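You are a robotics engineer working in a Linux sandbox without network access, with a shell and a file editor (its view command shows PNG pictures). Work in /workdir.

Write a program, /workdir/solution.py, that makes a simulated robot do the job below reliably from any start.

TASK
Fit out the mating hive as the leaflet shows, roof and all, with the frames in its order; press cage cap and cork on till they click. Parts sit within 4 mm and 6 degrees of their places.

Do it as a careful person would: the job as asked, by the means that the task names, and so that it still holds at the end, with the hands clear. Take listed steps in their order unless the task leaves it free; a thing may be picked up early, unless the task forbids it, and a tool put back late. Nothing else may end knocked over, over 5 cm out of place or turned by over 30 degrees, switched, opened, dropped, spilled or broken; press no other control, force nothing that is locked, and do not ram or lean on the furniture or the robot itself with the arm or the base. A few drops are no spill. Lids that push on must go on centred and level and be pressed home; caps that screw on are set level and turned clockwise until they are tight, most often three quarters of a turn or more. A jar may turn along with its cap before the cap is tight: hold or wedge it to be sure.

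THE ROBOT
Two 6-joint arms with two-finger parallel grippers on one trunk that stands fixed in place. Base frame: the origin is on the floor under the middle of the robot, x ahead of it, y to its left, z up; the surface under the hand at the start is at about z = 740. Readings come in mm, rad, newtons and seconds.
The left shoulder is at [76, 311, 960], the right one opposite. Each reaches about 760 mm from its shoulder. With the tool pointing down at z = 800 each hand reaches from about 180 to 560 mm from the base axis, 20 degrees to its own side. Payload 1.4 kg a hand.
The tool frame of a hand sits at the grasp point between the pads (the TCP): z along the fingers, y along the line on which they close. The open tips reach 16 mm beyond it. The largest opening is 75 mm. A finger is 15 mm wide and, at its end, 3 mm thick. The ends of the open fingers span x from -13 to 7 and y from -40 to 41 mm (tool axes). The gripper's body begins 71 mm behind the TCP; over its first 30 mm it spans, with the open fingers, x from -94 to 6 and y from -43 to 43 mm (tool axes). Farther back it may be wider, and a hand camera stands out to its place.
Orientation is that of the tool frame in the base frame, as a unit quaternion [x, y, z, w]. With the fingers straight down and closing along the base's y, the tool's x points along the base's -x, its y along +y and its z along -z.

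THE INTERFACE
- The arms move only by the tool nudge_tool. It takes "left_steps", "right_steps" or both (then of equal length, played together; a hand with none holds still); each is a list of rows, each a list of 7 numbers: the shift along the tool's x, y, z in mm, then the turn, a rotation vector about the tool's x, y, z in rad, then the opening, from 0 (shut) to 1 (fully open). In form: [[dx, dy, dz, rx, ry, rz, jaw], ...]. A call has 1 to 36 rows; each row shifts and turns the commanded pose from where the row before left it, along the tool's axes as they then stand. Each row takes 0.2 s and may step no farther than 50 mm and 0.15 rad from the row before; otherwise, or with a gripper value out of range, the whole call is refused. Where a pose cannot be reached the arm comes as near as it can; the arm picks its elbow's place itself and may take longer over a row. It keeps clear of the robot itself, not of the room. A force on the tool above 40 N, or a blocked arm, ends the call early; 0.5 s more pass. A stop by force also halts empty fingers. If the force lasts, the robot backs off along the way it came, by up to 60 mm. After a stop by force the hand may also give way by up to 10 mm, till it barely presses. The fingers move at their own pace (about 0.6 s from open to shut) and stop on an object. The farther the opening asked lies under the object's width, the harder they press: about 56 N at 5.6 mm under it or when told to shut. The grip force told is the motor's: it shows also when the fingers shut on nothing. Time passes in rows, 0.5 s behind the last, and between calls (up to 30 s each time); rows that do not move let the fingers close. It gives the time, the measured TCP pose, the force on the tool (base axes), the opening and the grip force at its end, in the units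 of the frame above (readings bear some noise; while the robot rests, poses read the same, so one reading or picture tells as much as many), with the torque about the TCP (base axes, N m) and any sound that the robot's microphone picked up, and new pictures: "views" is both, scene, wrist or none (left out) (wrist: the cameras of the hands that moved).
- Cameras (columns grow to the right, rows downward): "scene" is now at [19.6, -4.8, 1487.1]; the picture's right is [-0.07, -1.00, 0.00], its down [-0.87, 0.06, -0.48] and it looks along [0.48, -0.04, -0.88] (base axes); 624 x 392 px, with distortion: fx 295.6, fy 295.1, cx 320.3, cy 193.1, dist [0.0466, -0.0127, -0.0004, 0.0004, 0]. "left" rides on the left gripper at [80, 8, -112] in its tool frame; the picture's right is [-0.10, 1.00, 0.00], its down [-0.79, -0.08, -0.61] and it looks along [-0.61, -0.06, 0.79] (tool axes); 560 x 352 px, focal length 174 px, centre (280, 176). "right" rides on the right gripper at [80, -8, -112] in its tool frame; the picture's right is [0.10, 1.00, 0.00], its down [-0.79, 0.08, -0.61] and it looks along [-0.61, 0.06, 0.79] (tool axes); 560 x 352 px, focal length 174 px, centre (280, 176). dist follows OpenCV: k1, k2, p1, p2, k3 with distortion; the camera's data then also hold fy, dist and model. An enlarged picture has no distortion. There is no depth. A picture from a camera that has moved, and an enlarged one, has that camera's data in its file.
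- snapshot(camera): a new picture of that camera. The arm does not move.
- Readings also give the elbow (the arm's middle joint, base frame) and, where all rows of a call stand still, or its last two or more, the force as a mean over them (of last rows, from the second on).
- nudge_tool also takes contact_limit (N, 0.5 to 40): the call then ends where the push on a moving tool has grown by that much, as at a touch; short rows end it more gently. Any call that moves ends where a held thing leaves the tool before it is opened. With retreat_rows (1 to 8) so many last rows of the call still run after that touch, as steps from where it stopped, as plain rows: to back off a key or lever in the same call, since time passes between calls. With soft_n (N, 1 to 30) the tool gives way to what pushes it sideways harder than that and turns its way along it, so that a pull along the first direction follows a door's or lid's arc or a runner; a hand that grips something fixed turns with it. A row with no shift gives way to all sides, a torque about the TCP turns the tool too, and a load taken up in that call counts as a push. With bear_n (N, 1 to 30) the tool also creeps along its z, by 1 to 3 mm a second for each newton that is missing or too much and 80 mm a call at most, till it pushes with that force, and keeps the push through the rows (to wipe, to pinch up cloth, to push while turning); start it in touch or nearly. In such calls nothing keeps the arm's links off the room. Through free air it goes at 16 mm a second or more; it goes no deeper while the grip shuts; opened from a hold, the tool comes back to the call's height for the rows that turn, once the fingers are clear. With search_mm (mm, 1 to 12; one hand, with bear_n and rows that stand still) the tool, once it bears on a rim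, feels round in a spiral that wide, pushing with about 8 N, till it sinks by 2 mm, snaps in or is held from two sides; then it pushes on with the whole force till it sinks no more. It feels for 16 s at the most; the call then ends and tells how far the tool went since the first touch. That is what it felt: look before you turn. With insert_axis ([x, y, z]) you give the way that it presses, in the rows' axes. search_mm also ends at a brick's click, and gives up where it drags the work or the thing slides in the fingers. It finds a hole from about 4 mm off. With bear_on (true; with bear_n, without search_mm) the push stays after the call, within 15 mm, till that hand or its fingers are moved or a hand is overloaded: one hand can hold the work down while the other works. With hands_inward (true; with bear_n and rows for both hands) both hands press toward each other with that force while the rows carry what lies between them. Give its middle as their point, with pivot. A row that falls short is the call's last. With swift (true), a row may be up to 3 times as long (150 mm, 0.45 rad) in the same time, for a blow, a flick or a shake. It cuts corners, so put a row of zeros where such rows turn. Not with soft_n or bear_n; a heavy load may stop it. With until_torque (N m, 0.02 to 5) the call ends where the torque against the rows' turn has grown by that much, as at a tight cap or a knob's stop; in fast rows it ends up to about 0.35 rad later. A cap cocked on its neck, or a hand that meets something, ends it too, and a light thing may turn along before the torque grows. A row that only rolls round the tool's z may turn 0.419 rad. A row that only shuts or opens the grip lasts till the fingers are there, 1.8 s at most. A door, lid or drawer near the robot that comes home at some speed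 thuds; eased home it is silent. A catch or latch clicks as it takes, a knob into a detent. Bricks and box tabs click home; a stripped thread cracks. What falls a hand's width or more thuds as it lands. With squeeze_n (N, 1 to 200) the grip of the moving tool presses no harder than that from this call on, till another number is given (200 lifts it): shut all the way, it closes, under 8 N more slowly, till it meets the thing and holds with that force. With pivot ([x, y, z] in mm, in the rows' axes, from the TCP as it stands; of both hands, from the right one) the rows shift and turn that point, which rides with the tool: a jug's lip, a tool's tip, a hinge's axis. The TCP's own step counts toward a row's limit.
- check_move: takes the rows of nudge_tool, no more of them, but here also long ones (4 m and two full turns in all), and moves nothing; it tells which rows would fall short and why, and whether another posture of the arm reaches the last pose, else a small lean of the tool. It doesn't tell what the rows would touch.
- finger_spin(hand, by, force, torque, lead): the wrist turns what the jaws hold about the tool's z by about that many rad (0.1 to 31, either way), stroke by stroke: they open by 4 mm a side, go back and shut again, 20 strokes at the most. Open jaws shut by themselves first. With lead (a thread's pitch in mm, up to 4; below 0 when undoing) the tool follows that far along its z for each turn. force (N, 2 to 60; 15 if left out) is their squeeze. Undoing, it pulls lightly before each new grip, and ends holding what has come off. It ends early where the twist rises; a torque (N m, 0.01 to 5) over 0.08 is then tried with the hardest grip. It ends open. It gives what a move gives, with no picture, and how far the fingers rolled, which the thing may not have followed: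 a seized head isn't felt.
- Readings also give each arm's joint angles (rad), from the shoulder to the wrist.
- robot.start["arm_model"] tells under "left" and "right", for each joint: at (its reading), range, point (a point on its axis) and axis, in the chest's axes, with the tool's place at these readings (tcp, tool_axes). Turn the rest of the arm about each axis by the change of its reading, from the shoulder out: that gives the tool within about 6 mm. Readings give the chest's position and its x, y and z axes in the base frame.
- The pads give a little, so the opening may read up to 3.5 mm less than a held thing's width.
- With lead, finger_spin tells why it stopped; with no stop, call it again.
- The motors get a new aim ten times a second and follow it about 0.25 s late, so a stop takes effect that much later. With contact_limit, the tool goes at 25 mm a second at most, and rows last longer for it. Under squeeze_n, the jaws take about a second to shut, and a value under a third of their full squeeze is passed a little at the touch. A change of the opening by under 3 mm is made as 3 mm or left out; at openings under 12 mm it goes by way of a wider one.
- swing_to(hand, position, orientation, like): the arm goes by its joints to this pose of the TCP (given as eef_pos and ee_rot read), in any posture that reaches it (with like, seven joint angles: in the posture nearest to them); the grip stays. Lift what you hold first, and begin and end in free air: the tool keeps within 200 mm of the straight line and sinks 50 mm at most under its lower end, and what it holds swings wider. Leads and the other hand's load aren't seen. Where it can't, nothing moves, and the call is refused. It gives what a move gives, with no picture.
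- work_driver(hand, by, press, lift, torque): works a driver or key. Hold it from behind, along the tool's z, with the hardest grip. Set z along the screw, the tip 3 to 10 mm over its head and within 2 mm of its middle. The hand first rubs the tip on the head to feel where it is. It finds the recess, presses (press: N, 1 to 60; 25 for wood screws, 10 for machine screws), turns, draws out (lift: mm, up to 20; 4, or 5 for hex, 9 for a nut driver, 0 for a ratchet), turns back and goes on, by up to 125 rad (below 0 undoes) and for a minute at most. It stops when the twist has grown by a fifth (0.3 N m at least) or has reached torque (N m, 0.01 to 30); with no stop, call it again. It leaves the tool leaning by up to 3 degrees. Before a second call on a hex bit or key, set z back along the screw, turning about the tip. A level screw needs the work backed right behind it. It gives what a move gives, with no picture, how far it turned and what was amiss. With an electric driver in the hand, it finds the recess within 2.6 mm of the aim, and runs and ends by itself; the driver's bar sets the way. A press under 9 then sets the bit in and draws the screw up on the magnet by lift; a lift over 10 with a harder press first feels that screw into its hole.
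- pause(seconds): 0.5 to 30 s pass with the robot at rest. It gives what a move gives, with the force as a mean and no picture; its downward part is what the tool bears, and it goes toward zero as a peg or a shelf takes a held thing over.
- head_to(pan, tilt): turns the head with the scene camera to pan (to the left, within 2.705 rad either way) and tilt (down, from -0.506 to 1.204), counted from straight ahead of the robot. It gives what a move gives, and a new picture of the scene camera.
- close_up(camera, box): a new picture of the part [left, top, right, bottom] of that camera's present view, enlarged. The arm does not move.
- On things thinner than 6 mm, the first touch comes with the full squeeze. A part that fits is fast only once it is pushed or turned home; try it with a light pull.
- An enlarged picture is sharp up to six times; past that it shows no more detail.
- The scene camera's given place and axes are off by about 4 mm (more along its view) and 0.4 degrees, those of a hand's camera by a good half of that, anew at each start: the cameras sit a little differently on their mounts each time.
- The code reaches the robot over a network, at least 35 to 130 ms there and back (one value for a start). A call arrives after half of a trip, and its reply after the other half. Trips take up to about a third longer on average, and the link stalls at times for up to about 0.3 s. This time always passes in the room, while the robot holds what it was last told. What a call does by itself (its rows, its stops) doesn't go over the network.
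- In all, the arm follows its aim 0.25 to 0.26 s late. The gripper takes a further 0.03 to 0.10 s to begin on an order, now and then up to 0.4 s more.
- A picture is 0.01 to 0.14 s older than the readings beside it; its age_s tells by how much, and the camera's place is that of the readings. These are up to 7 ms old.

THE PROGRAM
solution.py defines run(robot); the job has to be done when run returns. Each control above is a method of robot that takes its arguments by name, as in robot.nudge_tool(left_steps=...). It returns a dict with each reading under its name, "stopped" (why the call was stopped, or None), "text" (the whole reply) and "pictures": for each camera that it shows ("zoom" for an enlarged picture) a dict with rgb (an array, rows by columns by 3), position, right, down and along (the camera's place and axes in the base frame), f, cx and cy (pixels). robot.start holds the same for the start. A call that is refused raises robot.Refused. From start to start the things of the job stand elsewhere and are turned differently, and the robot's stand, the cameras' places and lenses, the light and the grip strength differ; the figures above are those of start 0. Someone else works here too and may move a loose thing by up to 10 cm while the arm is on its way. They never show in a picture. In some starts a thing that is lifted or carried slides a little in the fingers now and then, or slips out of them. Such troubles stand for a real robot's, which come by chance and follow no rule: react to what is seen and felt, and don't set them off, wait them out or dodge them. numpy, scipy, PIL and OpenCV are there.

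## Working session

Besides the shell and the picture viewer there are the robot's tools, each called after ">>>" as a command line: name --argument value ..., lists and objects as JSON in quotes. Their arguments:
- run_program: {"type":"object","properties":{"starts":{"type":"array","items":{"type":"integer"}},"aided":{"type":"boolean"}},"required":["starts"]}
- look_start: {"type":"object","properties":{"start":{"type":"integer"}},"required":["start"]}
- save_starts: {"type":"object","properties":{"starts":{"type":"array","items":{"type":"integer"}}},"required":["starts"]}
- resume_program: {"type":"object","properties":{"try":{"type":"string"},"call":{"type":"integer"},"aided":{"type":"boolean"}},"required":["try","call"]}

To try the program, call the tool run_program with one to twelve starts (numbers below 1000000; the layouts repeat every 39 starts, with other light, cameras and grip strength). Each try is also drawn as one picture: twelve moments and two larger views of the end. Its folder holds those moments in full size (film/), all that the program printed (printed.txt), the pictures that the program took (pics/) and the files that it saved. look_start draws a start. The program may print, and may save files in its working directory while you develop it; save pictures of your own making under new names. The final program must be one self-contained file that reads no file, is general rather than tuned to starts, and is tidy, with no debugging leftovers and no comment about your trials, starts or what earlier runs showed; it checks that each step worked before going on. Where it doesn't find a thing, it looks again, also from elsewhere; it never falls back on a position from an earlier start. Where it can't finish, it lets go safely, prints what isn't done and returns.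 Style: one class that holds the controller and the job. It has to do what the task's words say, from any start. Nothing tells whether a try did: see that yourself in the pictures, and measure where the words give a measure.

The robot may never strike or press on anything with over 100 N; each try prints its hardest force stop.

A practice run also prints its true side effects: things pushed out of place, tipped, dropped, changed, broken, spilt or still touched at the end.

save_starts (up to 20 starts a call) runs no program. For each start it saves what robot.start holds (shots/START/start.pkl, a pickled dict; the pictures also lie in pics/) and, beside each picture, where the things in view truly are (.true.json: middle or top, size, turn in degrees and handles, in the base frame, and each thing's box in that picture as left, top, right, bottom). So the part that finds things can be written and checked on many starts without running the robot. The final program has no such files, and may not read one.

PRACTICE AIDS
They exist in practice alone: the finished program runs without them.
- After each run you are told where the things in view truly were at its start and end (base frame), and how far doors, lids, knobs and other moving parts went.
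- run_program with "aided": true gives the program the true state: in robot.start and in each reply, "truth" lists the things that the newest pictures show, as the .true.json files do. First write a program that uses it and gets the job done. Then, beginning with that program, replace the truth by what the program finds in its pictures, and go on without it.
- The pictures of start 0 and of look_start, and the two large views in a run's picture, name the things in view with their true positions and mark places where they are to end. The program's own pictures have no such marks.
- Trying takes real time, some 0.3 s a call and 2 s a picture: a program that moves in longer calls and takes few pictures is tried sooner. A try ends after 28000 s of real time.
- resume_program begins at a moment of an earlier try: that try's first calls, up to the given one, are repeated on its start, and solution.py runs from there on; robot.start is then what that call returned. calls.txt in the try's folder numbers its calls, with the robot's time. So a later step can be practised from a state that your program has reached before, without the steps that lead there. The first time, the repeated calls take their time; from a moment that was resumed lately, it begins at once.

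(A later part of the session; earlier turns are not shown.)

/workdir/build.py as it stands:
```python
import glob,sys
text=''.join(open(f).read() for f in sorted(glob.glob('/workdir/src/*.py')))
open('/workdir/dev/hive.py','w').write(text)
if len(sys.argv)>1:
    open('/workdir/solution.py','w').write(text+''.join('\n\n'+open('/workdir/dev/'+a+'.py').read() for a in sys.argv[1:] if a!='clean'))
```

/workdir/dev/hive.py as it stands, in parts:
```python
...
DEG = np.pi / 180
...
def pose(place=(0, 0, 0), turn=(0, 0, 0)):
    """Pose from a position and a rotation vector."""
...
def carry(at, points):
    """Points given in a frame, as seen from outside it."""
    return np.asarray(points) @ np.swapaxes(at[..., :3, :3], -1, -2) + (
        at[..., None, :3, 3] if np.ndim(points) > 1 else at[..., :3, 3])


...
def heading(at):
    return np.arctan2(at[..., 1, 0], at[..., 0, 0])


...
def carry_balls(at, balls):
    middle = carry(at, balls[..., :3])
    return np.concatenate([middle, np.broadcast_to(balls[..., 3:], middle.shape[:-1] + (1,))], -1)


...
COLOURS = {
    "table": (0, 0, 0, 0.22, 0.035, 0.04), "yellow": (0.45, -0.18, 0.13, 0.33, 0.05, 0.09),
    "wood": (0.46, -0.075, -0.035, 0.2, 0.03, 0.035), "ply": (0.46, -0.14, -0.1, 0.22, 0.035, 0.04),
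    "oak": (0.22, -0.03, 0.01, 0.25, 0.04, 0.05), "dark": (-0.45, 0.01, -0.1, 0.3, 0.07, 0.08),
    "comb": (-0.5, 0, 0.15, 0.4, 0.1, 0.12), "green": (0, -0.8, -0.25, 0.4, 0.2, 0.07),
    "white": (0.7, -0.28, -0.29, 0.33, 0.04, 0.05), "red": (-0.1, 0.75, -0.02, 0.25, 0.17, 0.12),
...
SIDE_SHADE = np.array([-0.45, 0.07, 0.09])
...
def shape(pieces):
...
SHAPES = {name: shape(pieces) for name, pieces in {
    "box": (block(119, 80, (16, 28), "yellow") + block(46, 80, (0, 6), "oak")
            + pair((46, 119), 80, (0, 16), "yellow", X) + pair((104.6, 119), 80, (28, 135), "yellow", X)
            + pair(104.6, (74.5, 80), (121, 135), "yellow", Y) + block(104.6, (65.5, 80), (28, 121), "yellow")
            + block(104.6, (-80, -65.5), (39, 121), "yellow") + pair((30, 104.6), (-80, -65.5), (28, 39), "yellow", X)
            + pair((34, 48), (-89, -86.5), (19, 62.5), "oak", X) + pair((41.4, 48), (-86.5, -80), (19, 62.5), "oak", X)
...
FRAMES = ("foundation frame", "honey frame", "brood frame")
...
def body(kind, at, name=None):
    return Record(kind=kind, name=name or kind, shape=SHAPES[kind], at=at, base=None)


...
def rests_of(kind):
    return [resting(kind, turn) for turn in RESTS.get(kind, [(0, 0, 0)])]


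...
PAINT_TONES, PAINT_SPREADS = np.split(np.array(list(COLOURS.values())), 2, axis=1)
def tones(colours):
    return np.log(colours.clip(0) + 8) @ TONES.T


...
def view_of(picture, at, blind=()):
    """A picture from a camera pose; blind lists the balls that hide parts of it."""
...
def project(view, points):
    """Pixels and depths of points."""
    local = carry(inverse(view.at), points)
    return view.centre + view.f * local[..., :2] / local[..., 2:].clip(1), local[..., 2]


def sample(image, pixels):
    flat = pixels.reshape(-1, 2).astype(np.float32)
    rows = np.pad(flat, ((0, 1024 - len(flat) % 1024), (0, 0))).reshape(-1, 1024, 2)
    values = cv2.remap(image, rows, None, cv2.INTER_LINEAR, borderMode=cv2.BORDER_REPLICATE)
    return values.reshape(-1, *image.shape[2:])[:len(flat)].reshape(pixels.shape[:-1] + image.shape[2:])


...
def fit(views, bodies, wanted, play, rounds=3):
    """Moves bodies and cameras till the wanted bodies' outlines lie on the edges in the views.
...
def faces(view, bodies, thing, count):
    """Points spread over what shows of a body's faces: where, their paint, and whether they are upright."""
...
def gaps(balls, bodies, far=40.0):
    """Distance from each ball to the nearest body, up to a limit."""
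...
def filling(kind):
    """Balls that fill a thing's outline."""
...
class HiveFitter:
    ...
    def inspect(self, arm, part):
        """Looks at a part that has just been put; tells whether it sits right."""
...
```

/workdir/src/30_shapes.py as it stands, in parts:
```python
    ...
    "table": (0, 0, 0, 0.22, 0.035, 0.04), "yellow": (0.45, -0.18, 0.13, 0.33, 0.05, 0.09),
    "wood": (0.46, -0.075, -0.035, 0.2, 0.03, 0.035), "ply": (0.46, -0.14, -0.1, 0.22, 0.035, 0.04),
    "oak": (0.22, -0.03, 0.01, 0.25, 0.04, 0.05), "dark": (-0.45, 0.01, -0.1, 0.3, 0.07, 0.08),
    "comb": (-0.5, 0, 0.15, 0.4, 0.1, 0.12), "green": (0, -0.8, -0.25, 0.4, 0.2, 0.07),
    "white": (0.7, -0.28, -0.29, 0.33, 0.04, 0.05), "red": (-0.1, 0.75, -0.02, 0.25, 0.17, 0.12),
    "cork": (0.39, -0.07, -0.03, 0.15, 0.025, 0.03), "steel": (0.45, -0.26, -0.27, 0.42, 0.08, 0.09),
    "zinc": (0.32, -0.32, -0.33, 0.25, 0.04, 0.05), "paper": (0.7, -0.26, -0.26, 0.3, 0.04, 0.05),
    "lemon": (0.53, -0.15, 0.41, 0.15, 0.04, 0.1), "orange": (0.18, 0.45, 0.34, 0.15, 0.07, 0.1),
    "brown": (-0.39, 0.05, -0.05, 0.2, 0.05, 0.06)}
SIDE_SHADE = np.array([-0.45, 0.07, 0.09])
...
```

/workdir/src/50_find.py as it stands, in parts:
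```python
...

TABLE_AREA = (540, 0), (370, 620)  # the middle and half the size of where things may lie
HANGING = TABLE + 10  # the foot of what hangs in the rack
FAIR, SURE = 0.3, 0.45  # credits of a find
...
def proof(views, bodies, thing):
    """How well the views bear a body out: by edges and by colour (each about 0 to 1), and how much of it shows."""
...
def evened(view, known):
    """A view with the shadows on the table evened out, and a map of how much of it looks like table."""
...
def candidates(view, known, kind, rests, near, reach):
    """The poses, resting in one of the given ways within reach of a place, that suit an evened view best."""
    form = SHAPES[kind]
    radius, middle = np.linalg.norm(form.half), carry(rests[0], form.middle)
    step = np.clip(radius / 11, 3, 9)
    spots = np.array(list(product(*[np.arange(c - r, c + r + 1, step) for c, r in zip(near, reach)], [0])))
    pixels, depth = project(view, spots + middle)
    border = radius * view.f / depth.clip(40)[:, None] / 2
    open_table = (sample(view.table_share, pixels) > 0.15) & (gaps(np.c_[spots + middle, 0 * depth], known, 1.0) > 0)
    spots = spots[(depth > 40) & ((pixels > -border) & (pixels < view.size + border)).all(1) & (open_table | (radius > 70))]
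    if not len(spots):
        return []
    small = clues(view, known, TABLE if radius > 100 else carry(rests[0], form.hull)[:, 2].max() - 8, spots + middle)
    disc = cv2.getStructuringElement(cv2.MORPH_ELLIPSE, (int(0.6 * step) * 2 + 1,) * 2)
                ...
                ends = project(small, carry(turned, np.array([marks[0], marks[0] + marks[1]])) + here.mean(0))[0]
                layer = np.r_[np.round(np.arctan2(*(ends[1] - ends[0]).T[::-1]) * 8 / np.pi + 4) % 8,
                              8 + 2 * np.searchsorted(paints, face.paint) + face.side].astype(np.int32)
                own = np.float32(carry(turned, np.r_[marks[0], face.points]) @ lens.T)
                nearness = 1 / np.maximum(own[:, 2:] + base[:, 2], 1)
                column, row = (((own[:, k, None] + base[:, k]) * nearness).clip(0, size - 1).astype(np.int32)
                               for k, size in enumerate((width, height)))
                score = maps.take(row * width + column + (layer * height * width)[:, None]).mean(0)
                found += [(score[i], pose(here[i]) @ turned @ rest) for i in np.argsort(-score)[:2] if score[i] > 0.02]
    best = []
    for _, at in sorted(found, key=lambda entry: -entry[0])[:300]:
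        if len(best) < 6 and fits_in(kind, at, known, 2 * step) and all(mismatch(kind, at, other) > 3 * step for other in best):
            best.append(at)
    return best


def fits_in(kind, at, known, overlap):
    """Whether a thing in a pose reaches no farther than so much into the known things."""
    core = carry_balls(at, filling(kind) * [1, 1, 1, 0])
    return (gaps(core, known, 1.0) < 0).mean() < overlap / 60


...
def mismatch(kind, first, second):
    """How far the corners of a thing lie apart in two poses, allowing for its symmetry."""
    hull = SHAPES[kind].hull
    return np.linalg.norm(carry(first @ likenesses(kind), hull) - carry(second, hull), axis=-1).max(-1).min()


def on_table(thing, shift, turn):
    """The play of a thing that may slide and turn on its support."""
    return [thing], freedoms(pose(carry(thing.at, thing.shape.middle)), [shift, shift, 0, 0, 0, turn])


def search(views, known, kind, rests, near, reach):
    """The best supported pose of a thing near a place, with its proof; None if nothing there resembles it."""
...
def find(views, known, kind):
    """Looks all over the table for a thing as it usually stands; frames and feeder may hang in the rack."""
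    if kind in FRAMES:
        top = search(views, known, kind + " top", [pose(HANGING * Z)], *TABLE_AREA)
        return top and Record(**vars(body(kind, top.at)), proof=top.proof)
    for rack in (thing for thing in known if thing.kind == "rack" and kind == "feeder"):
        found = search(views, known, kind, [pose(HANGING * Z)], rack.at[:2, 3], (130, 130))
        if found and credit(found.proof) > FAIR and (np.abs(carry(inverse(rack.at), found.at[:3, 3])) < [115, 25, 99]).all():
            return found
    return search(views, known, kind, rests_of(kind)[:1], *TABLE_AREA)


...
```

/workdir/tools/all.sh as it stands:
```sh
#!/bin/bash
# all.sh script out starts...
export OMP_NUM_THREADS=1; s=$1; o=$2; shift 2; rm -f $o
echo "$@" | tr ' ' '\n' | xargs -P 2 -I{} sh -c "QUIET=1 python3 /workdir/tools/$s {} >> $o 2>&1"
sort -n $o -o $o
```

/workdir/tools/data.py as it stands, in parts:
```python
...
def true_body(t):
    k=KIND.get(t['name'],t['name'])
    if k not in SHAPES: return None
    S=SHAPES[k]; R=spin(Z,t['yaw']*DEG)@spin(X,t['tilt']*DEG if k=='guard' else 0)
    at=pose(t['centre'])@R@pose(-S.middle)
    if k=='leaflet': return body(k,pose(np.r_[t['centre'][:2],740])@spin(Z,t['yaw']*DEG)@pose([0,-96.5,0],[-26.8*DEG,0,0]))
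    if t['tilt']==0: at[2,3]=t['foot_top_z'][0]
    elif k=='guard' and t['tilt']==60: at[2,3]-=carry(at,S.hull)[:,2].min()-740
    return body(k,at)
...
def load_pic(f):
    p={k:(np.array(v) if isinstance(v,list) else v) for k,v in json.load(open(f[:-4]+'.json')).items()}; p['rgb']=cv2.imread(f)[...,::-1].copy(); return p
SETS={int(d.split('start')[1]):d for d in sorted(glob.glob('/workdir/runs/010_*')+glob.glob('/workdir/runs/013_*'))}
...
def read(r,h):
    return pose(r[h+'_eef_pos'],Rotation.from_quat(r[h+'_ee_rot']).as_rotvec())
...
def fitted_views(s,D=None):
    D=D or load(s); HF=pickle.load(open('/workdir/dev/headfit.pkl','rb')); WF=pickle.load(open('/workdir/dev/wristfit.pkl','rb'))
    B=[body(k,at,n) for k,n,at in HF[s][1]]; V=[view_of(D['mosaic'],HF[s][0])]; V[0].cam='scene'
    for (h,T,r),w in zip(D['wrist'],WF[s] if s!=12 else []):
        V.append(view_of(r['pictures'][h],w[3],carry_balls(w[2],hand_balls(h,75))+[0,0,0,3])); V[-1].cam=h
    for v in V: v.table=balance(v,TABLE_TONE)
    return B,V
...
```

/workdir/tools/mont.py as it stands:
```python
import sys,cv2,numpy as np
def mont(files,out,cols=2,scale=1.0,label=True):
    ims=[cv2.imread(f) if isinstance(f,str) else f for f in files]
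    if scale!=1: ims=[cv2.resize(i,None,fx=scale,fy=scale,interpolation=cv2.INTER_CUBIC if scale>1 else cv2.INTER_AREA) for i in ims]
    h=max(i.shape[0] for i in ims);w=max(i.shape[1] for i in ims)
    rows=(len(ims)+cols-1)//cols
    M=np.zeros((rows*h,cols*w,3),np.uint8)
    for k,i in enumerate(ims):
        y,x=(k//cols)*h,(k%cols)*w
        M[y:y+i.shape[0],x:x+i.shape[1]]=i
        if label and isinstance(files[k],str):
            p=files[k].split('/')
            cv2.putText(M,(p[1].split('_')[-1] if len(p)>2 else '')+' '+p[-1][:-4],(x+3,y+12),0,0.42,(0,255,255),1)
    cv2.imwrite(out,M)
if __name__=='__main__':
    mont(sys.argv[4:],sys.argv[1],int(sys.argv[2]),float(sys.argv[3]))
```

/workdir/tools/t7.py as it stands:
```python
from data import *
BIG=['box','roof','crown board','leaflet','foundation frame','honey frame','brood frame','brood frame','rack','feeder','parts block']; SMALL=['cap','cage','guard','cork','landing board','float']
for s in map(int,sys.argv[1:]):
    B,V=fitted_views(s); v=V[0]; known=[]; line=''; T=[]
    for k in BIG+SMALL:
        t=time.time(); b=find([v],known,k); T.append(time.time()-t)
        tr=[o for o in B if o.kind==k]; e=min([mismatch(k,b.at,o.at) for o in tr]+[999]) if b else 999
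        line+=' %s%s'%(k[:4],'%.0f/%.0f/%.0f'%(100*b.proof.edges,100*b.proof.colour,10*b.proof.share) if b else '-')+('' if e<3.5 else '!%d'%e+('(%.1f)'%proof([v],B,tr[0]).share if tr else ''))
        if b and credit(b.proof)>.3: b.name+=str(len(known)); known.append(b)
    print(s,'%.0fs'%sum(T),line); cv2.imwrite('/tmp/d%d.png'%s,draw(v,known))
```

View /workdir/view/a.png

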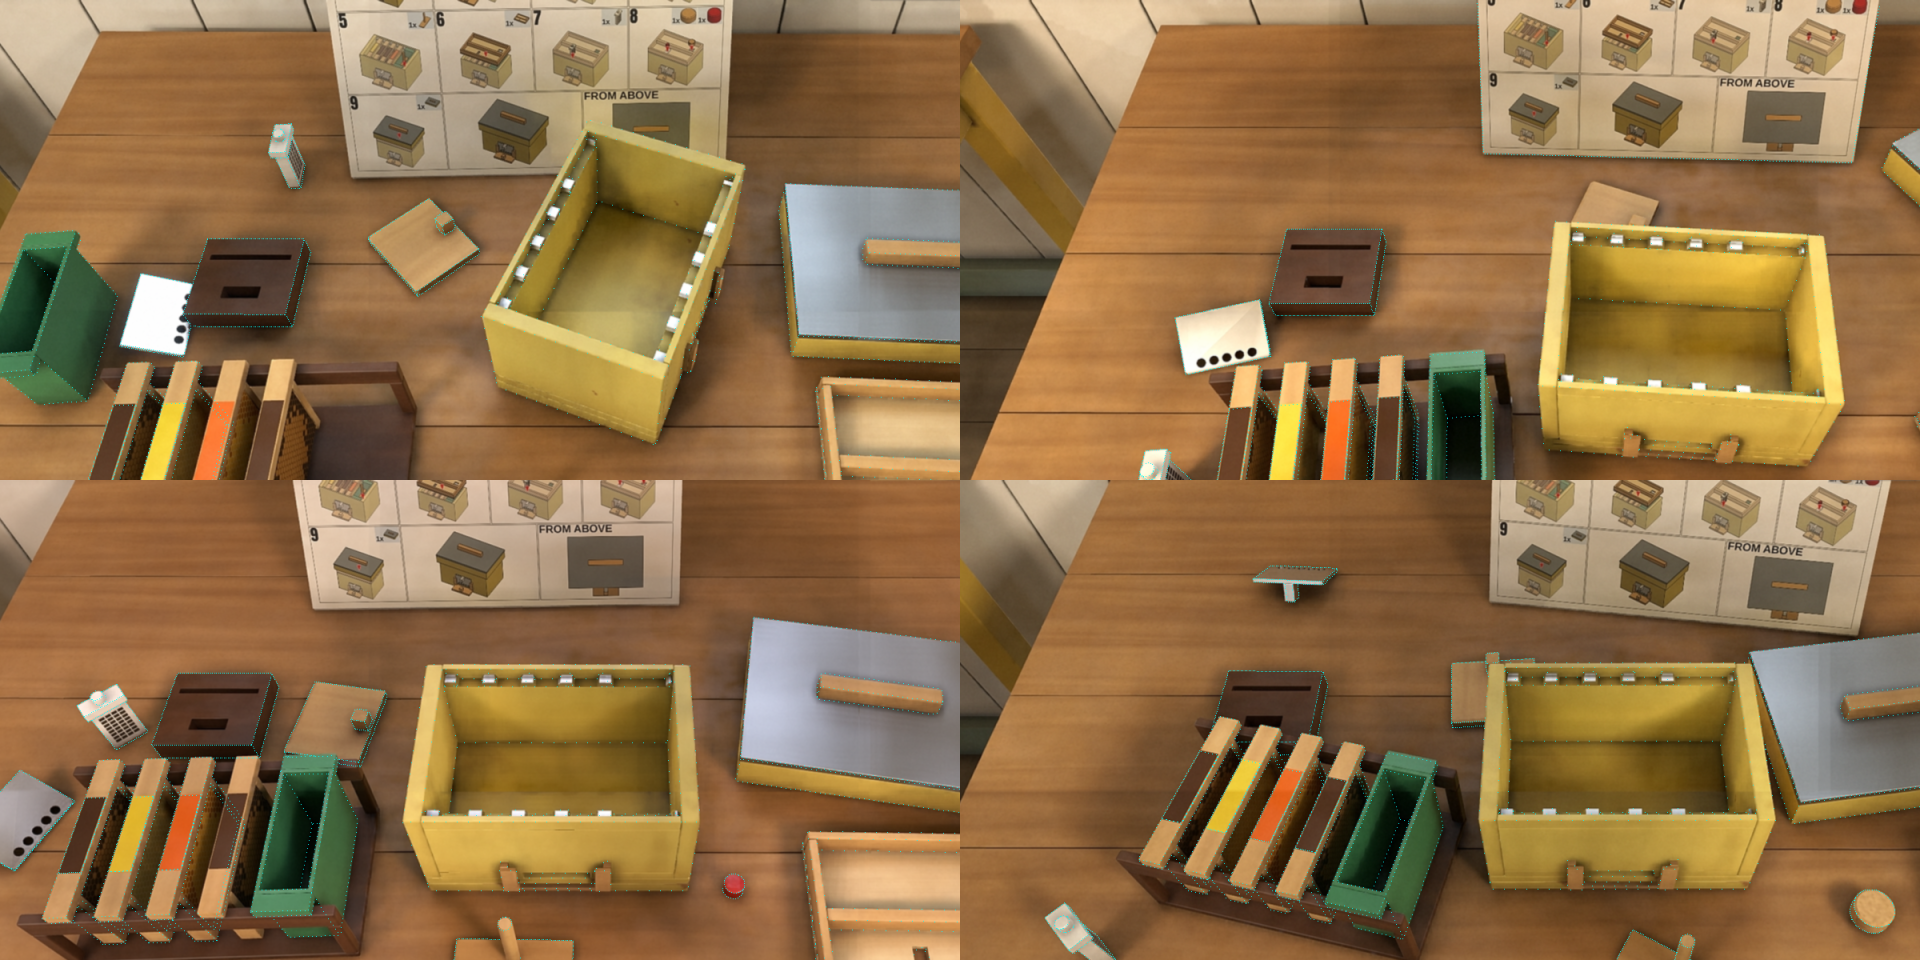

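```bash
cd /workdir && python3 - <<'EOF'
def sub(f,a,b):
    s=open(f).read(); assert s.count(a)==1,(f,a,s.count(a)); open(f,'w').write(s.replace(a,b))
f='src/50_find.py'
sub(f,'''    core = carry_balls(at, filling(kind) * [1, 1, 1, 0])
    return (gaps(core, known, 1.0) < 0).mean() < overlap / 60
''','''    form = SHAPES[kind]
    core = (form.middles + (form.halves - overlap).clip(0) * np.array(list(product((-1, 0, 1), repeat=3)))[:, None]).reshape(-1, 3)
    return (gaps(np.c_[carry(at, core), np.zeros(len(core))], known, 1.0) < -overlap / 3).mean() < 0.08
''')
EOF
python3 build.py; cd tools; cat > t8.py <<'EOF'
from data import *
for s,k,pre in ((3,'honey frame',['foundation frame']),(20,'brood frame',['foundation frame','honey frame'])):
    B,V=fitted_views(s); known=[b for b in B if b.kind in ['box','roof','crown board']+pre]; v=evened(V[0],known); tr=[b for b in B if b.kind==k]
    for at in candidates(v,known,k+' top',[pose(750*Z)],*TABLE_AREA):
        t=body(k+' top',at); e0=[mismatch(k,at,o.at) for o in tr]; fit([v],known+[t],[t],[on_table(t,4,5/74)],rounds=2)
        print(s,np.array(e0),np.array([mismatch(k,t.at,o.at) for o in tr]),proof([v],known+[t],t))
EOF
python3 t8.py | sed 's/np.float64//g' | cut -c1-170
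```

```text
3 [81.42] [80.35] namespace(edges=(0.628834611614671), colour=(0.5286701451293039), share=(1.0))
3 [638.1] [638.66] namespace(edges=(0.23342179451796458), colour=(0.36765132436384634), share=(1.0))
3 [653.52] [650.1] namespace(edges=(0.25349665421994333), colour=(0.35322231698234563), share=(1.0))
3 [694.44] [686.44] namespace(edges=(0.19588899611419563), colour=(0.3650565076142579), share=(1.0))
3 [197.65] [199.85] namespace(edges=(0.12039875126741069), colour=(0.24270293346100522), share=(1.0))
3 [721.63] [722.9] namespace(edges=(0.30838800331653565), colour=(0.09467104253810704), share=(1.0))
20 [122.14   2.97] [120.08   0.17] namespace(edges=(0.6409108885420329), colour=(0.8103536337269155), share=(1.0))
20 [189.85 203.24] [190.19 198.82] namespace(edges=(0.3270659553403976), colour=(0.4013533864052295), share=(1.0))
20 [181.26 243.12] [183.74 239.75] namespace(edges=(0.3230573952365789), colour=(0.3929532873771878), share=(1.0))
20 [689.7  808.41] [688.75 807.53] namespace(edges=(0.21285805316359246), colour=(0.36167102609431956), share=(1.0))
20 [669.72 788.38] [667.57 786.29] namespace(edges=(0.2230800972186071), colour=(0.328860962761186), share=(1.0))
20 [177.79 189.97] [185.77 184.35] namespace(edges=(0.32590121677431033), colour=(0.4140798261524858), share=(1.0))
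```

```bash
cd /workdir && python3 - <<'EOF'
def sub(f,a,b):
    s=open(f).read(); assert s.count(a)==1,(f,a,s.count(a)); open(f,'w').write(s.replace(a,b))
f='src/50_find.py'
sub(f,'''                found += [(score[i], pose(here[i]) @ turned @ rest) for i in np.argsort(-score)[:2] if score[i] > 0.02]
    best = []
    for _, at in sorted(found, key=lambda entry: -entry[0])[:300]:
        if len(best) < 6 and fits_in(kind, at, known, 2 * step) and all(mismatch(kind, at, other) > 3 * step for other in best):
            best.append(at)
''','''                for _ in range(3):
                    peak = here[score.argmax()]
                    found.append((score.max(), peak, turned @ rest))
                    score[np.abs(here[:, 0] - peak[0]) + np.abs(here[:, 1] - peak[1]) < 4 * step] = 0
    best = []
    for score, spot, turned in sorted(found, key=lambda entry: -entry[0])[:300]:
        at = pose(spot) @ turned
        if (len(best) < 7 and score > 0.02 and all(mismatch(kind, at, other) > 3 * step for other in best)
                and fits_in(kind, at, known, 2 * step)):
            best.append(at)
''')
sub(f,'''    return search(views, known, kind, rests_of(kind)[:1], *TABLE_AREA)
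''','''    frames = [thing.at[:2, 3] for thing in known if thing.kind in FRAMES and kind == "rack"]
    return search(views, known, kind, rests_of(kind)[:1], *((np.mean(frames, axis=0), (80, 80)) if frames else TABLE_AREA))
''')
s=open('tools/data.py').read().replace("pose([0,-96.5,0],[-26.8*DEG,0,0])","pose([0,-3.5,0],[-26.8*DEG,0,0])"); open('tools/data.py','w').write(s)
s=open('tools/t7.py').read().replace("b=find([v],known,k)","b=find([v]+[wide]*(k=='leaflet'),known,k)").replace("known=[];","known=[]; f=SETS[s]+'/pics/003_scene.png'; wide=view_of(load_pic(f),v.at); wide.table=v.table;"); open('tools/t7.py','w').write(s)
EOF
python3 build.py; cd tools; ./all.sh t7.py /tmp/a.txt 0 1 2 3 9 10 11 12 14 15 16 20 26 29; cat /tmp/a.txt | sed -E 's/ [a-z]{3,4}[5-9][0-9]\/[0-9]+\/[0-9]+( |$)/ /g;s/ [a-z]{3,4}[5-9][0-9]\/[0-9]+\/[0-9]+( |$)/ /g' | cut -c1-400
```

```text
0 15s  leaf23/84/10!999 broo61/81/10 rack45/76/5 cage23/87/10!283(0.5) floa26/86/9!510(0.0)
1 14s  leaf17/85/10!994(0.0) broo29/47/10!639(0.8) rack44/51/7 cage48/87/10 guar54/90/10!180(0.0) land24/36/6!367(0.0) 
2 15s  leaf23/82/10!929(0.1) broo40/40/10!188(0.8) rack46/48/6 cap52/9/2!379(0.0) guar54/83/10!242(0.0) 
3 15s  leaf20/77/10!652(0.5) hone63/53/10!80(0.7) broo23/49/10!146(0.9) broo23/49/10!146(0.9) rack43/61/8 cage66/90/10 floa58/64/10
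9 15s  leaf56/67/10!94(0.4) broo64/58/10 rack46/51/5 cage68/82/10 guar29/83/10!716(1.0) 
10 15s  leaf61/82/10!93(0.4) broo62/57/10 rack22/61/5!64(0.3) feed61/63/10!10(1.0) cap26/14/1!470(0.0) land29/17/3!221(0.5) 
11 15s  leaf25/57/10!531(0.4) broo67/58/10 rack46/46/5 cage22/94/10!684(1.0) guar47/90/10!234(0.6) land9/80/7!577(0.3) 
12 15s  leaf22/69/10!851(0.2) hone65/51/10!80(0.9) broo28/51/10!236(0.9) rack37/47/7 feed65/67/10!11(1.0) cage23/79/10!202(0.0) floa63/94/10
14 15s  leaf20/40/10!832(0.2) broo55/77/10 rack47/49/5 cage62/90/10 guar46/95/10!301(1.0) 
15 16s  leaf16/75/10!601(0.4) broo55/75/10 cap36/17/3!446(0.0) land55/67/10 
16 14s  leaf58/81/10!93(0.0) broo52/68/10 rack47/52/6 cage40/84/4!201(0.2) guar33/68/9!303(0.3) 
20 15s  leaf22/36/10!953(0.3) broo32/41/10!184(0.7) rack48/53/6 cage54/79/10 floa65/89/10
26 15s  leaf53/74/10!93(0.2) broo61/55/10 rack46/54/5 cage53/87/10 cork40/46/2!223(0.0) land26/17/3!163(0.3) 
29 15s  leaf24/38/10!788(0.3) broo68/77/10 cap40/6/2!333(0.0) guar48/94/10!423(1.0) 
```

```bash
cd /workdir/tools; cat > t8.py <<'EOF'
from data import *
import inspect
src=inspect.getsource(hive.candidates).replace("    best = []","    global FOUND,MAPS,SM; FOUND=found; MAPS=maps.reshape(-1,height,width); SM=small\n    best = []"); exec(src,vars(hive))
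ims=[]
for s,k,pre in ((3,'honey frame',['foundation frame']),(20,'brood frame',['foundation frame','honey frame']),(15,'leaflet',[])):
    B,V=fitted_views(s); known=[b for b in B if b.kind in ['box','roof','crown board']+pre]; v=evened(V[0],known); tr=[b for b in B if b.kind==k]
    kk=k+' top' if pre else k; hive.candidates(v,known,kk,[pose(750*Z)] if pre else rests_of(k),*TABLE_AREA)
    F=sorted(hive.FOUND,key=lambda e:-e[0]); print(s,len(F),np.array([f[0] for f in F[:400:30]]))
    for o in tr:
        e=np.array([mismatch(k,pose(f[1])@f[2],o.at) for f in F]); i=np.argsort(e)[:3]; print('  ',i,e[i],[round(float(F[j][0]),2) for j in i])
    M=hive.MAPS; w=M.shape[2]; ims+= [np.dstack([(128+100*m[:,:w*2//3]).clip(0,255).astype(np.uint8)]*3) for m in (M[:8].max(0),M[-2])]
mont(ims,'/workdir/view/a.png',2)
EOF
python3 t8.py | sed 's/np.float64//g' | cut -c1-170
```

```text
3 864 [0.4  0.22 0.14 0.11 0.06 0.04 0.02 0.02 0.01 0.01 0.   0.   0.   0.  ]
   [13 45 68] [ 3.76  9.04 16.03] [0.32, 0.17, 0.13]
20 864 [0.61 0.26 0.16 0.11 0.08 0.05 0.04 0.03 0.02 0.01 0.01 0.01 0.   0.  ]
   [20 21 69] [ 5.83  9.42 18.3 ] [0.36, 0.36, 0.15]
   [ 0 18 24] [ 2.97 10.33 20.96] [0.61, 0.36, 0.35]
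15 4320 [0.87 0.32 0.25 0.22 0.21 0.2  0.17 0.17 0.16 0.15 0.15 0.14 0.14 0.13]
   [77 14 90] [ 95.87  99.91 101.2 ] [0.23, 0.37, 0.22]
```

View /workdir/view/a.png

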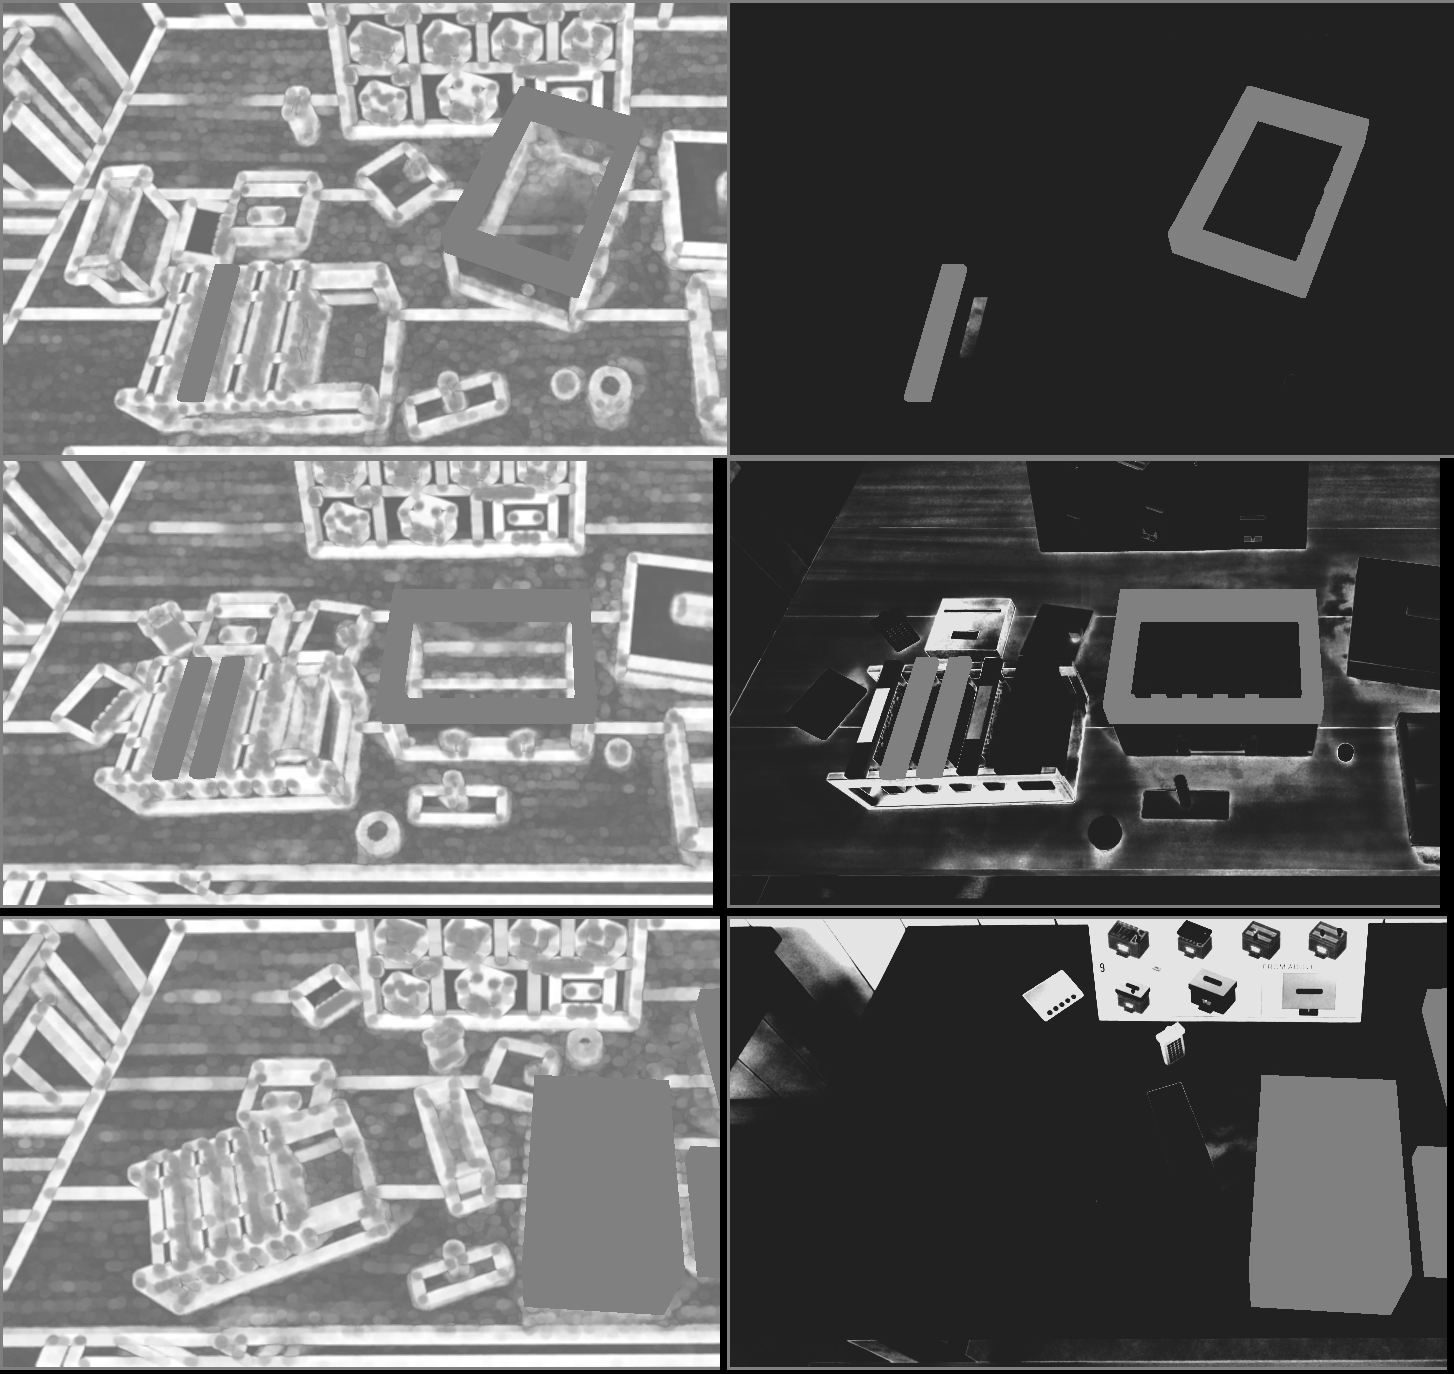

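```bash
cd /workdir/tools; cat > t8.py <<'EOF'
from data import *
for s in (15,20,2):
    k='leaflet'; B,V=fitted_views(s); known=[b for b in B if b.kind in ['box','roof','crown board']]; v=evened(V[0],known)
    wide=view_of(load_pic(SETS[s]+'/pics/003_scene.png'),v.at); wide.table=v.table; wide=evened(wide,known)
    for u in (v,wide):
      for at in candidates(u,known,k,rests_of(k)[:1],*TABLE_AREA)[:2]:
        t=body(k,at); a=np.r_[at[:2,3],heading(at)/DEG]; p0=proof([u],known+[t],t); fit([u],known+[t],[t],[on_table(t,4,5/257)],rounds=2); p=proof([u],known+[t],t)
        print(s,a,np.r_[t.at[:2,3],heading(t.at)/DEG],np.array([p0.edges,p.edges,p.colour,p.share]),fits_in(k,t.at,known,6))
    print([ (np.r_[b.at[:3,3],heading(b.at)/DEG]) for b in B if b.kind==k])
EOF
python3 t8.py | sed 's/np.float64//g' | cut -c1-170
```

```text
15 [ 263.96 -125.     90.  ] [ 264.36 -123.99   90.04] [0.17 0.21 0.35 0.97] False
15 [ 263.96 -170.     90.  ] [ 264.4  -171.66   90.04] [0.15 0.17 0.3  0.97] True
15 [ 272.86 -112.5    93.  ] [ 269.04 -114.43   92.45] [0.09 0.13 0.27 0.97] False
15 [ 263.86 -119.5    87.  ] [ 262.62 -116.23   89.61] [0.09 0.27 0.35 0.98] False
[array([793.,  49., 740., -91.])]
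20 [ 263.96 -125.     90.  ] [ 265.   -124.08   90.03] [0.09 0.22 0.36 0.99] True
20 [ 281.96 -161.     90.  ] [ 281.41 -157.05   89.96] [0.13 0.15 0.19 0.99] True
20 [ 263.86 -137.5    87.  ] [ 263.29 -134.33   89.55] [0.1  0.28 0.38 0.98] True
20 [ 263.86 -173.5    87.  ] [ 263.06 -171.72   89.47] [0.08 0.25 0.35 0.97] True
[array([804., 135., 740., -89.])]
2 [ 263.96 -143.     90.  ] [ 263.38 -142.95   89.99] [0.12 0.16 0.74 1.  ] True
2 [ 263.96 -179.     90.  ] [ 263.36 -179.13   89.99] [0.11 0.14 0.67 1.  ] True
2 [ 263.96 -116.     90.  ] [ 261.4  -117.68   89.56] [0.16 0.31 0.79 1.  ] True
2 [ 263.96 -152.     90.  ] [ 261.1  -157.43   89.48] [0.15 0.3  0.73 1.  ] True
[array([ 851., -173.,  740.,  -86.])]
```

```bash
cd /workdir/tools; cat > t9.py <<'EOF'
from data import *
A={}
for s in (0,1,2,3,9,10,11,12,14,15,16,20,26,29):
    B,V=fitted_views(s); B=[b for b in B if b.kind!='leaflet']
    for v in V:
        v=evened(v,B)
        for b in B:
            f=faces(v,B,b,300)
            if len(f.points)<20: continue
            t=tones(sample(v.image,project(v,f.points)[0]))-v.table
            for p in set(f.paint):
                for side in (0,1):
                    m=(f.paint==p)&(f.side==side)
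                    if m.sum()>8: A.setdefault((p,side),[]).append(np.r_[np.median(t[m],0),1.5*np.median(np.abs(t[m]-np.median(t[m],0)),0)])
names=list(COLOURS)
for (p,side),a in sorted(A.items()):
    a=np.array(a); print('%-7s%d n%3d'%(names[p],side,len(a)),'mid',np.median(a[:,:3],0),'between',a[:,:3].std(0),'within',np.median(a[:,3:],0),'| model',PAINT_TONES[p]+side*SIDE_SHADE,PAINT_SPREADS[p])
EOF
OMP_NUM_THREADS=1 python3 t9.py | sed -E 's/0\./\./g; s/ +/ /g'
```

```text
yellow 0 n 74 mid [ .07 -.16 .13] between [.18 .03 .07] within [.34 .05 .12] | model [ .45 -.18 .13] [.33 .05 .09]
yellow 1 n125 mid [ .23 -.13 .17] between [.15 .02 .04] within [.17 .02 .05] | model [ . -.11 .22] [.33 .05 .09]
wood 0 n347 mid [ .46 -.09 -.05] between [.17 .02 .03] within [.06 .01 .02] | model [ .46 -.07 -.04] [.2 .03 .04]
wood 1 n344 mid [-.05 -.03 .02] between [.21 .04 .06] within [.2 .03 .05] | model [ .01 -. .05] [.2 .03 .04]
ply 0 n 49 mid [ .46 -.15 -.11] between [.18 .03 .03] within [.19 .03 .03] | model [ .46 -.14 -.1 ] [.22 .04 .04]
ply 1 n 19 mid [-.04 -.07 -.03] between [.11 .02 .02] within [.13 .02 .03] | model [ .01 -.07 -.01] [.22 .04 .04]
oak 0 n 47 mid [ .17 -. .04] between [.14 .05 .07] within [.09 .02 .02] | model [ .22 -.03 .01] [.25 .04 .05]
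oak 1 n 24 mid [-.16 .02 .06] between [.19 .03 .04] within [.16 .02 .04] | model [-.23 .04 .1 ] [.25 .04 .05]
dark 0 n107 mid [-.48 -.01 -.12] between [.17 .04 .05] within [.14 .05 .05] | model [-.45 .01 -.1 ] [.3 .07 .08]
dark 1 n 92 mid [-.76 .09 .04] between [.27 .05 .05] within [.21 .06 .06] | model [-.9 .08 -.01] [.3 .07 .08]
comb 1 n131 mid [-.94 .06 .2 ] between [.32 .13 .12] within [.27 .05 .08] | model [-.95 .07 .24] [.4 .1 .12]
green 0 n 54 mid [ .03 -.75 -.24] between [.24 .07 .03] within [.13 .09 .02] | model [ . -.8 -.25] [.4 .2 .07]
green 1 n 55 mid [-.53 -.78 -.19] between [.28 .12 .04] within [.3 .22 .06] | model [-.45 -.73 -.16] [.4 .2 .07]
white 0 n 45 mid [ .71 -.26 -.28] between [.11 .02 .02] within [.07 .02 .02] | model [ .7 -.28 -.29] [.33 .04 .05]
white 1 n 50 mid [ .25 -.19 -.19] between [.19 .03 .05] within [.32 .03 .03] | model [ .25 -.21 -.2 ] [.33 .04 .05]
red 0 n 38 mid [-.1 .62 -.01] between [.13 .16 .09] within [.09 .17 .05] | model [-.1 .75 -.02] [.25 .17 .12]
red 1 n 38 mid [-.58 .57 .13] between [.2 .18 .08] within [.23 .3 .09] | model [-.55 .82 .07] [.25 .17 .12]
cork 0 n 47 mid [ .43 -.08 -.04] between [.11 .03 .03] within [.04 .01 .01] | model [ .39 -.07 -.03] [.15 .03 .03]
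cork 1 n 44 mid [ .01 -.02 .02] between [.15 .04 .06] within [.11 .02 .03] | model [-.06 . .06] [.15 .03 .03]
steel 0 n 55 mid [ .29 -.23 -.24] between [.35 .08 .1 ] within [.09 .02 .02] | model [ .45 -.26 -.27] [.42 .08 .09]
steel 1 n 31 mid [-.12 -.11 -.11] between [.25 .06 .08] within [.19 .04 .05] | model [ . -.19 -.18] [.42 .08 .09]
zinc 0 n 58 mid [ .27 -.33 -.34] between [.15 .04 .05] within [.11 .03 .03] | model [ .32 -.32 -.33] [.25 .04 .05]
zinc 1 n 1 mid [ .06 -.23 -.2 ] between [. . .] within [.16 .04 .05] | model [-.13 -.25 -.24] [.25 .04 .05]
lemon 0 n 46 mid [ .49 -.16 .33] between [.11 .03 .1 ] within [.03 .01 .06] | model [ .53 -.15 .41] [.15 .04 .1 ]
orange 0 n 46 mid [.16 .42 .28] between [.12 .11 .11] within [.05 .03 .06] | model [.18 .45 .34] [.15 .07 .1 ]
brown 0 n 87 mid [-.38 .03 -.05] between [.17 .04 .04] within [.06 .02 .03] | model [-.39 .05 -.05] [.2 .05 .06]
```

```bash
cd /workdir && python3 - <<'EOF'
def sub(f,a,b):
    s=open(f).read(); assert s.count(a)==1,(f,a,s.count(a)); open(f,'w').write(s.replace(a,b))
f='src/30_shapes.py'
sub(f,'"lemon": (0.53, -0.15, 0.41, 0.15, 0.04, 0.1), "orange": (0.18, 0.45, 0.34, 0.15, 0.07, 0.1)','"lemon": (0.5, -0.16, 0.35, 0.16, 0.05, 0.12), "orange": (0.17, 0.42, 0.29, 0.16, 0.13, 0.13)')
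sub(f,'"red": (-0.1, 0.75, -0.02, 0.25, 0.17, 0.12)','"red": (-0.1, 0.63, -0.01, 0.22, 0.22, 0.11)')
sub(f,'"brown": (-0.39, 0.05, -0.05, 0.2, 0.05, 0.06)','"brown": (-0.38, 0.03, -0.05, 0.22, 0.05, 0.06)')
sub(f,'"cork": (0.39, -0.07, -0.03, 0.15, 0.025, 0.03)','"cork": (0.43, -0.08, -0.04, 0.17, 0.035, 0.045)')
sub(f,'"wood": (0.46, -0.075, -0.035, 0.2, 0.03, 0.035)','"wood": (0.45, -0.09, -0.05, 0.22, 0.035, 0.045)')
sub(f,'"steel": (0.45, -0.26, -0.27, 0.42, 0.08, 0.09)','"steel": (0.33, -0.21, -0.22, 0.42, 0.09, 0.11)')
f='src/50_find.py'
sub(f,'''    frames = [thing.at[:2, 3] for thing in known if thing.kind in FRAMES and kind == "rack"]
    return search(views, known, kind, rests_of(kind)[:1], *((np.mean(frames, axis=0), (80, 80)) if frames else TABLE_AREA))
''','''    frames = [thing.at[:2, 3] for thing in known if thing.kind in FRAMES and kind == "rack"]
    area = (np.mean(frames, axis=0), (80, 80)) if frames else FAR_SIDE if kind == "leaflet" else TABLE_AREA
    return search(views, known, kind, rests_of(kind)[:1], *area)
''')
sub(f,'''TABLE_AREA = (540, 0), (370, 620)  # the middle and half the size of where things may lie
''','''TABLE_AREA, FAR_SIDE = ((520, 0), (350, 620)), ((900, 0), (220, 400))  # the middle and half the size of where things lie
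''')
EOF
python3 build.py; cd tools; sed -i "s/e<3.5 else/e<3.5 or k=='leaflet' else/" t7.py; ./all.sh t7.py /tmp/a.txt 0 1 2 3 9 10 11 12 14 15 16 20 26 29; cat /tmp/a.txt | sed -E 's/ [a-z]{3,4}[5-9][0-9]\/[0-9]+\/[0-9]+( |$)/ /g;s/ [a-z]{3,4}[5-9][0-9]\/[0-9]+\/[0-9]+( |$)/ /g' | cut -c1-400
```

```text
0 11s  leaf59/70/10 broo64/88/10 rack45/76/5 cage64/92/5 floa24/90/10!482(0.0)
1 10s  leaf59/76/10 broo68/75/10 rack46/52/6 cage52/87/10 guar39/82/9!263(0.0) land32/58/6!484(0.0) 
2 10s  leaf61/76/10 broo68/77/10 rack49/53/5 cap49/20/2!379(0.0) guar47/86/8!141(0.0) 
3 11s  leaf55/73/9 hone67/63/10!80(0.7) broo24/47/10!610(0.9) broo24/47/10!610(0.9) rack43/61/8 cage65/90/10 floa59/65/10
9 11s  leaf56/67/10 broo67/69/10 rack46/51/5 cage68/82/10 guar79/77/1!619(1.0) 
10 11s  leaf61/82/10 broo66/70/10 rack22/61/5!64(0.3) feed61/63/10!10(1.0) cap31/44/1!465(0.0) land60/76/5 
11 11s  leaf58/68/10 broo69/70/10 rack46/47/5 cage60/77/10 guar80/78/1!294(0.6) land32/23/3!174(0.3) 
12 11s  leaf61/79/10 hone66/62/10!80(0.9) broo32/54/10!627(0.9) rack37/47/7 feed65/67/10!11(1.0) cage21/85/10!663(0.0) floa63/94/10
14 11s  leaf49/66/10 broo60/85/10 rack47/49/5 cage62/90/10 floa65/92/10
15 11s  leaf55/71/10 broo21/39/10!274(0.9) cap40/44/3!444(0.0) land57/83/10 
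16 9s  leaf58/81/10 hone28/52/10!641(0.9) rack45/50/7 cage30/93/6!628(0.2) guar53/84/10!195(0.3) 
20 11s  leaf55/77/10 broo26/42/10!688(0.7) rack48/53/7 cage54/79/10 floa66/91/10
26 11s  leaf53/74/10 broo65/67/10 rack46/54/5 cage53/87/10 cork18/72/5!142(0.0) land25/56/6!480(0.3) 
29 11s  leaf59/71/10 broo72/86/10 cap40/11/2!333(0.0) land67/88/5 
```

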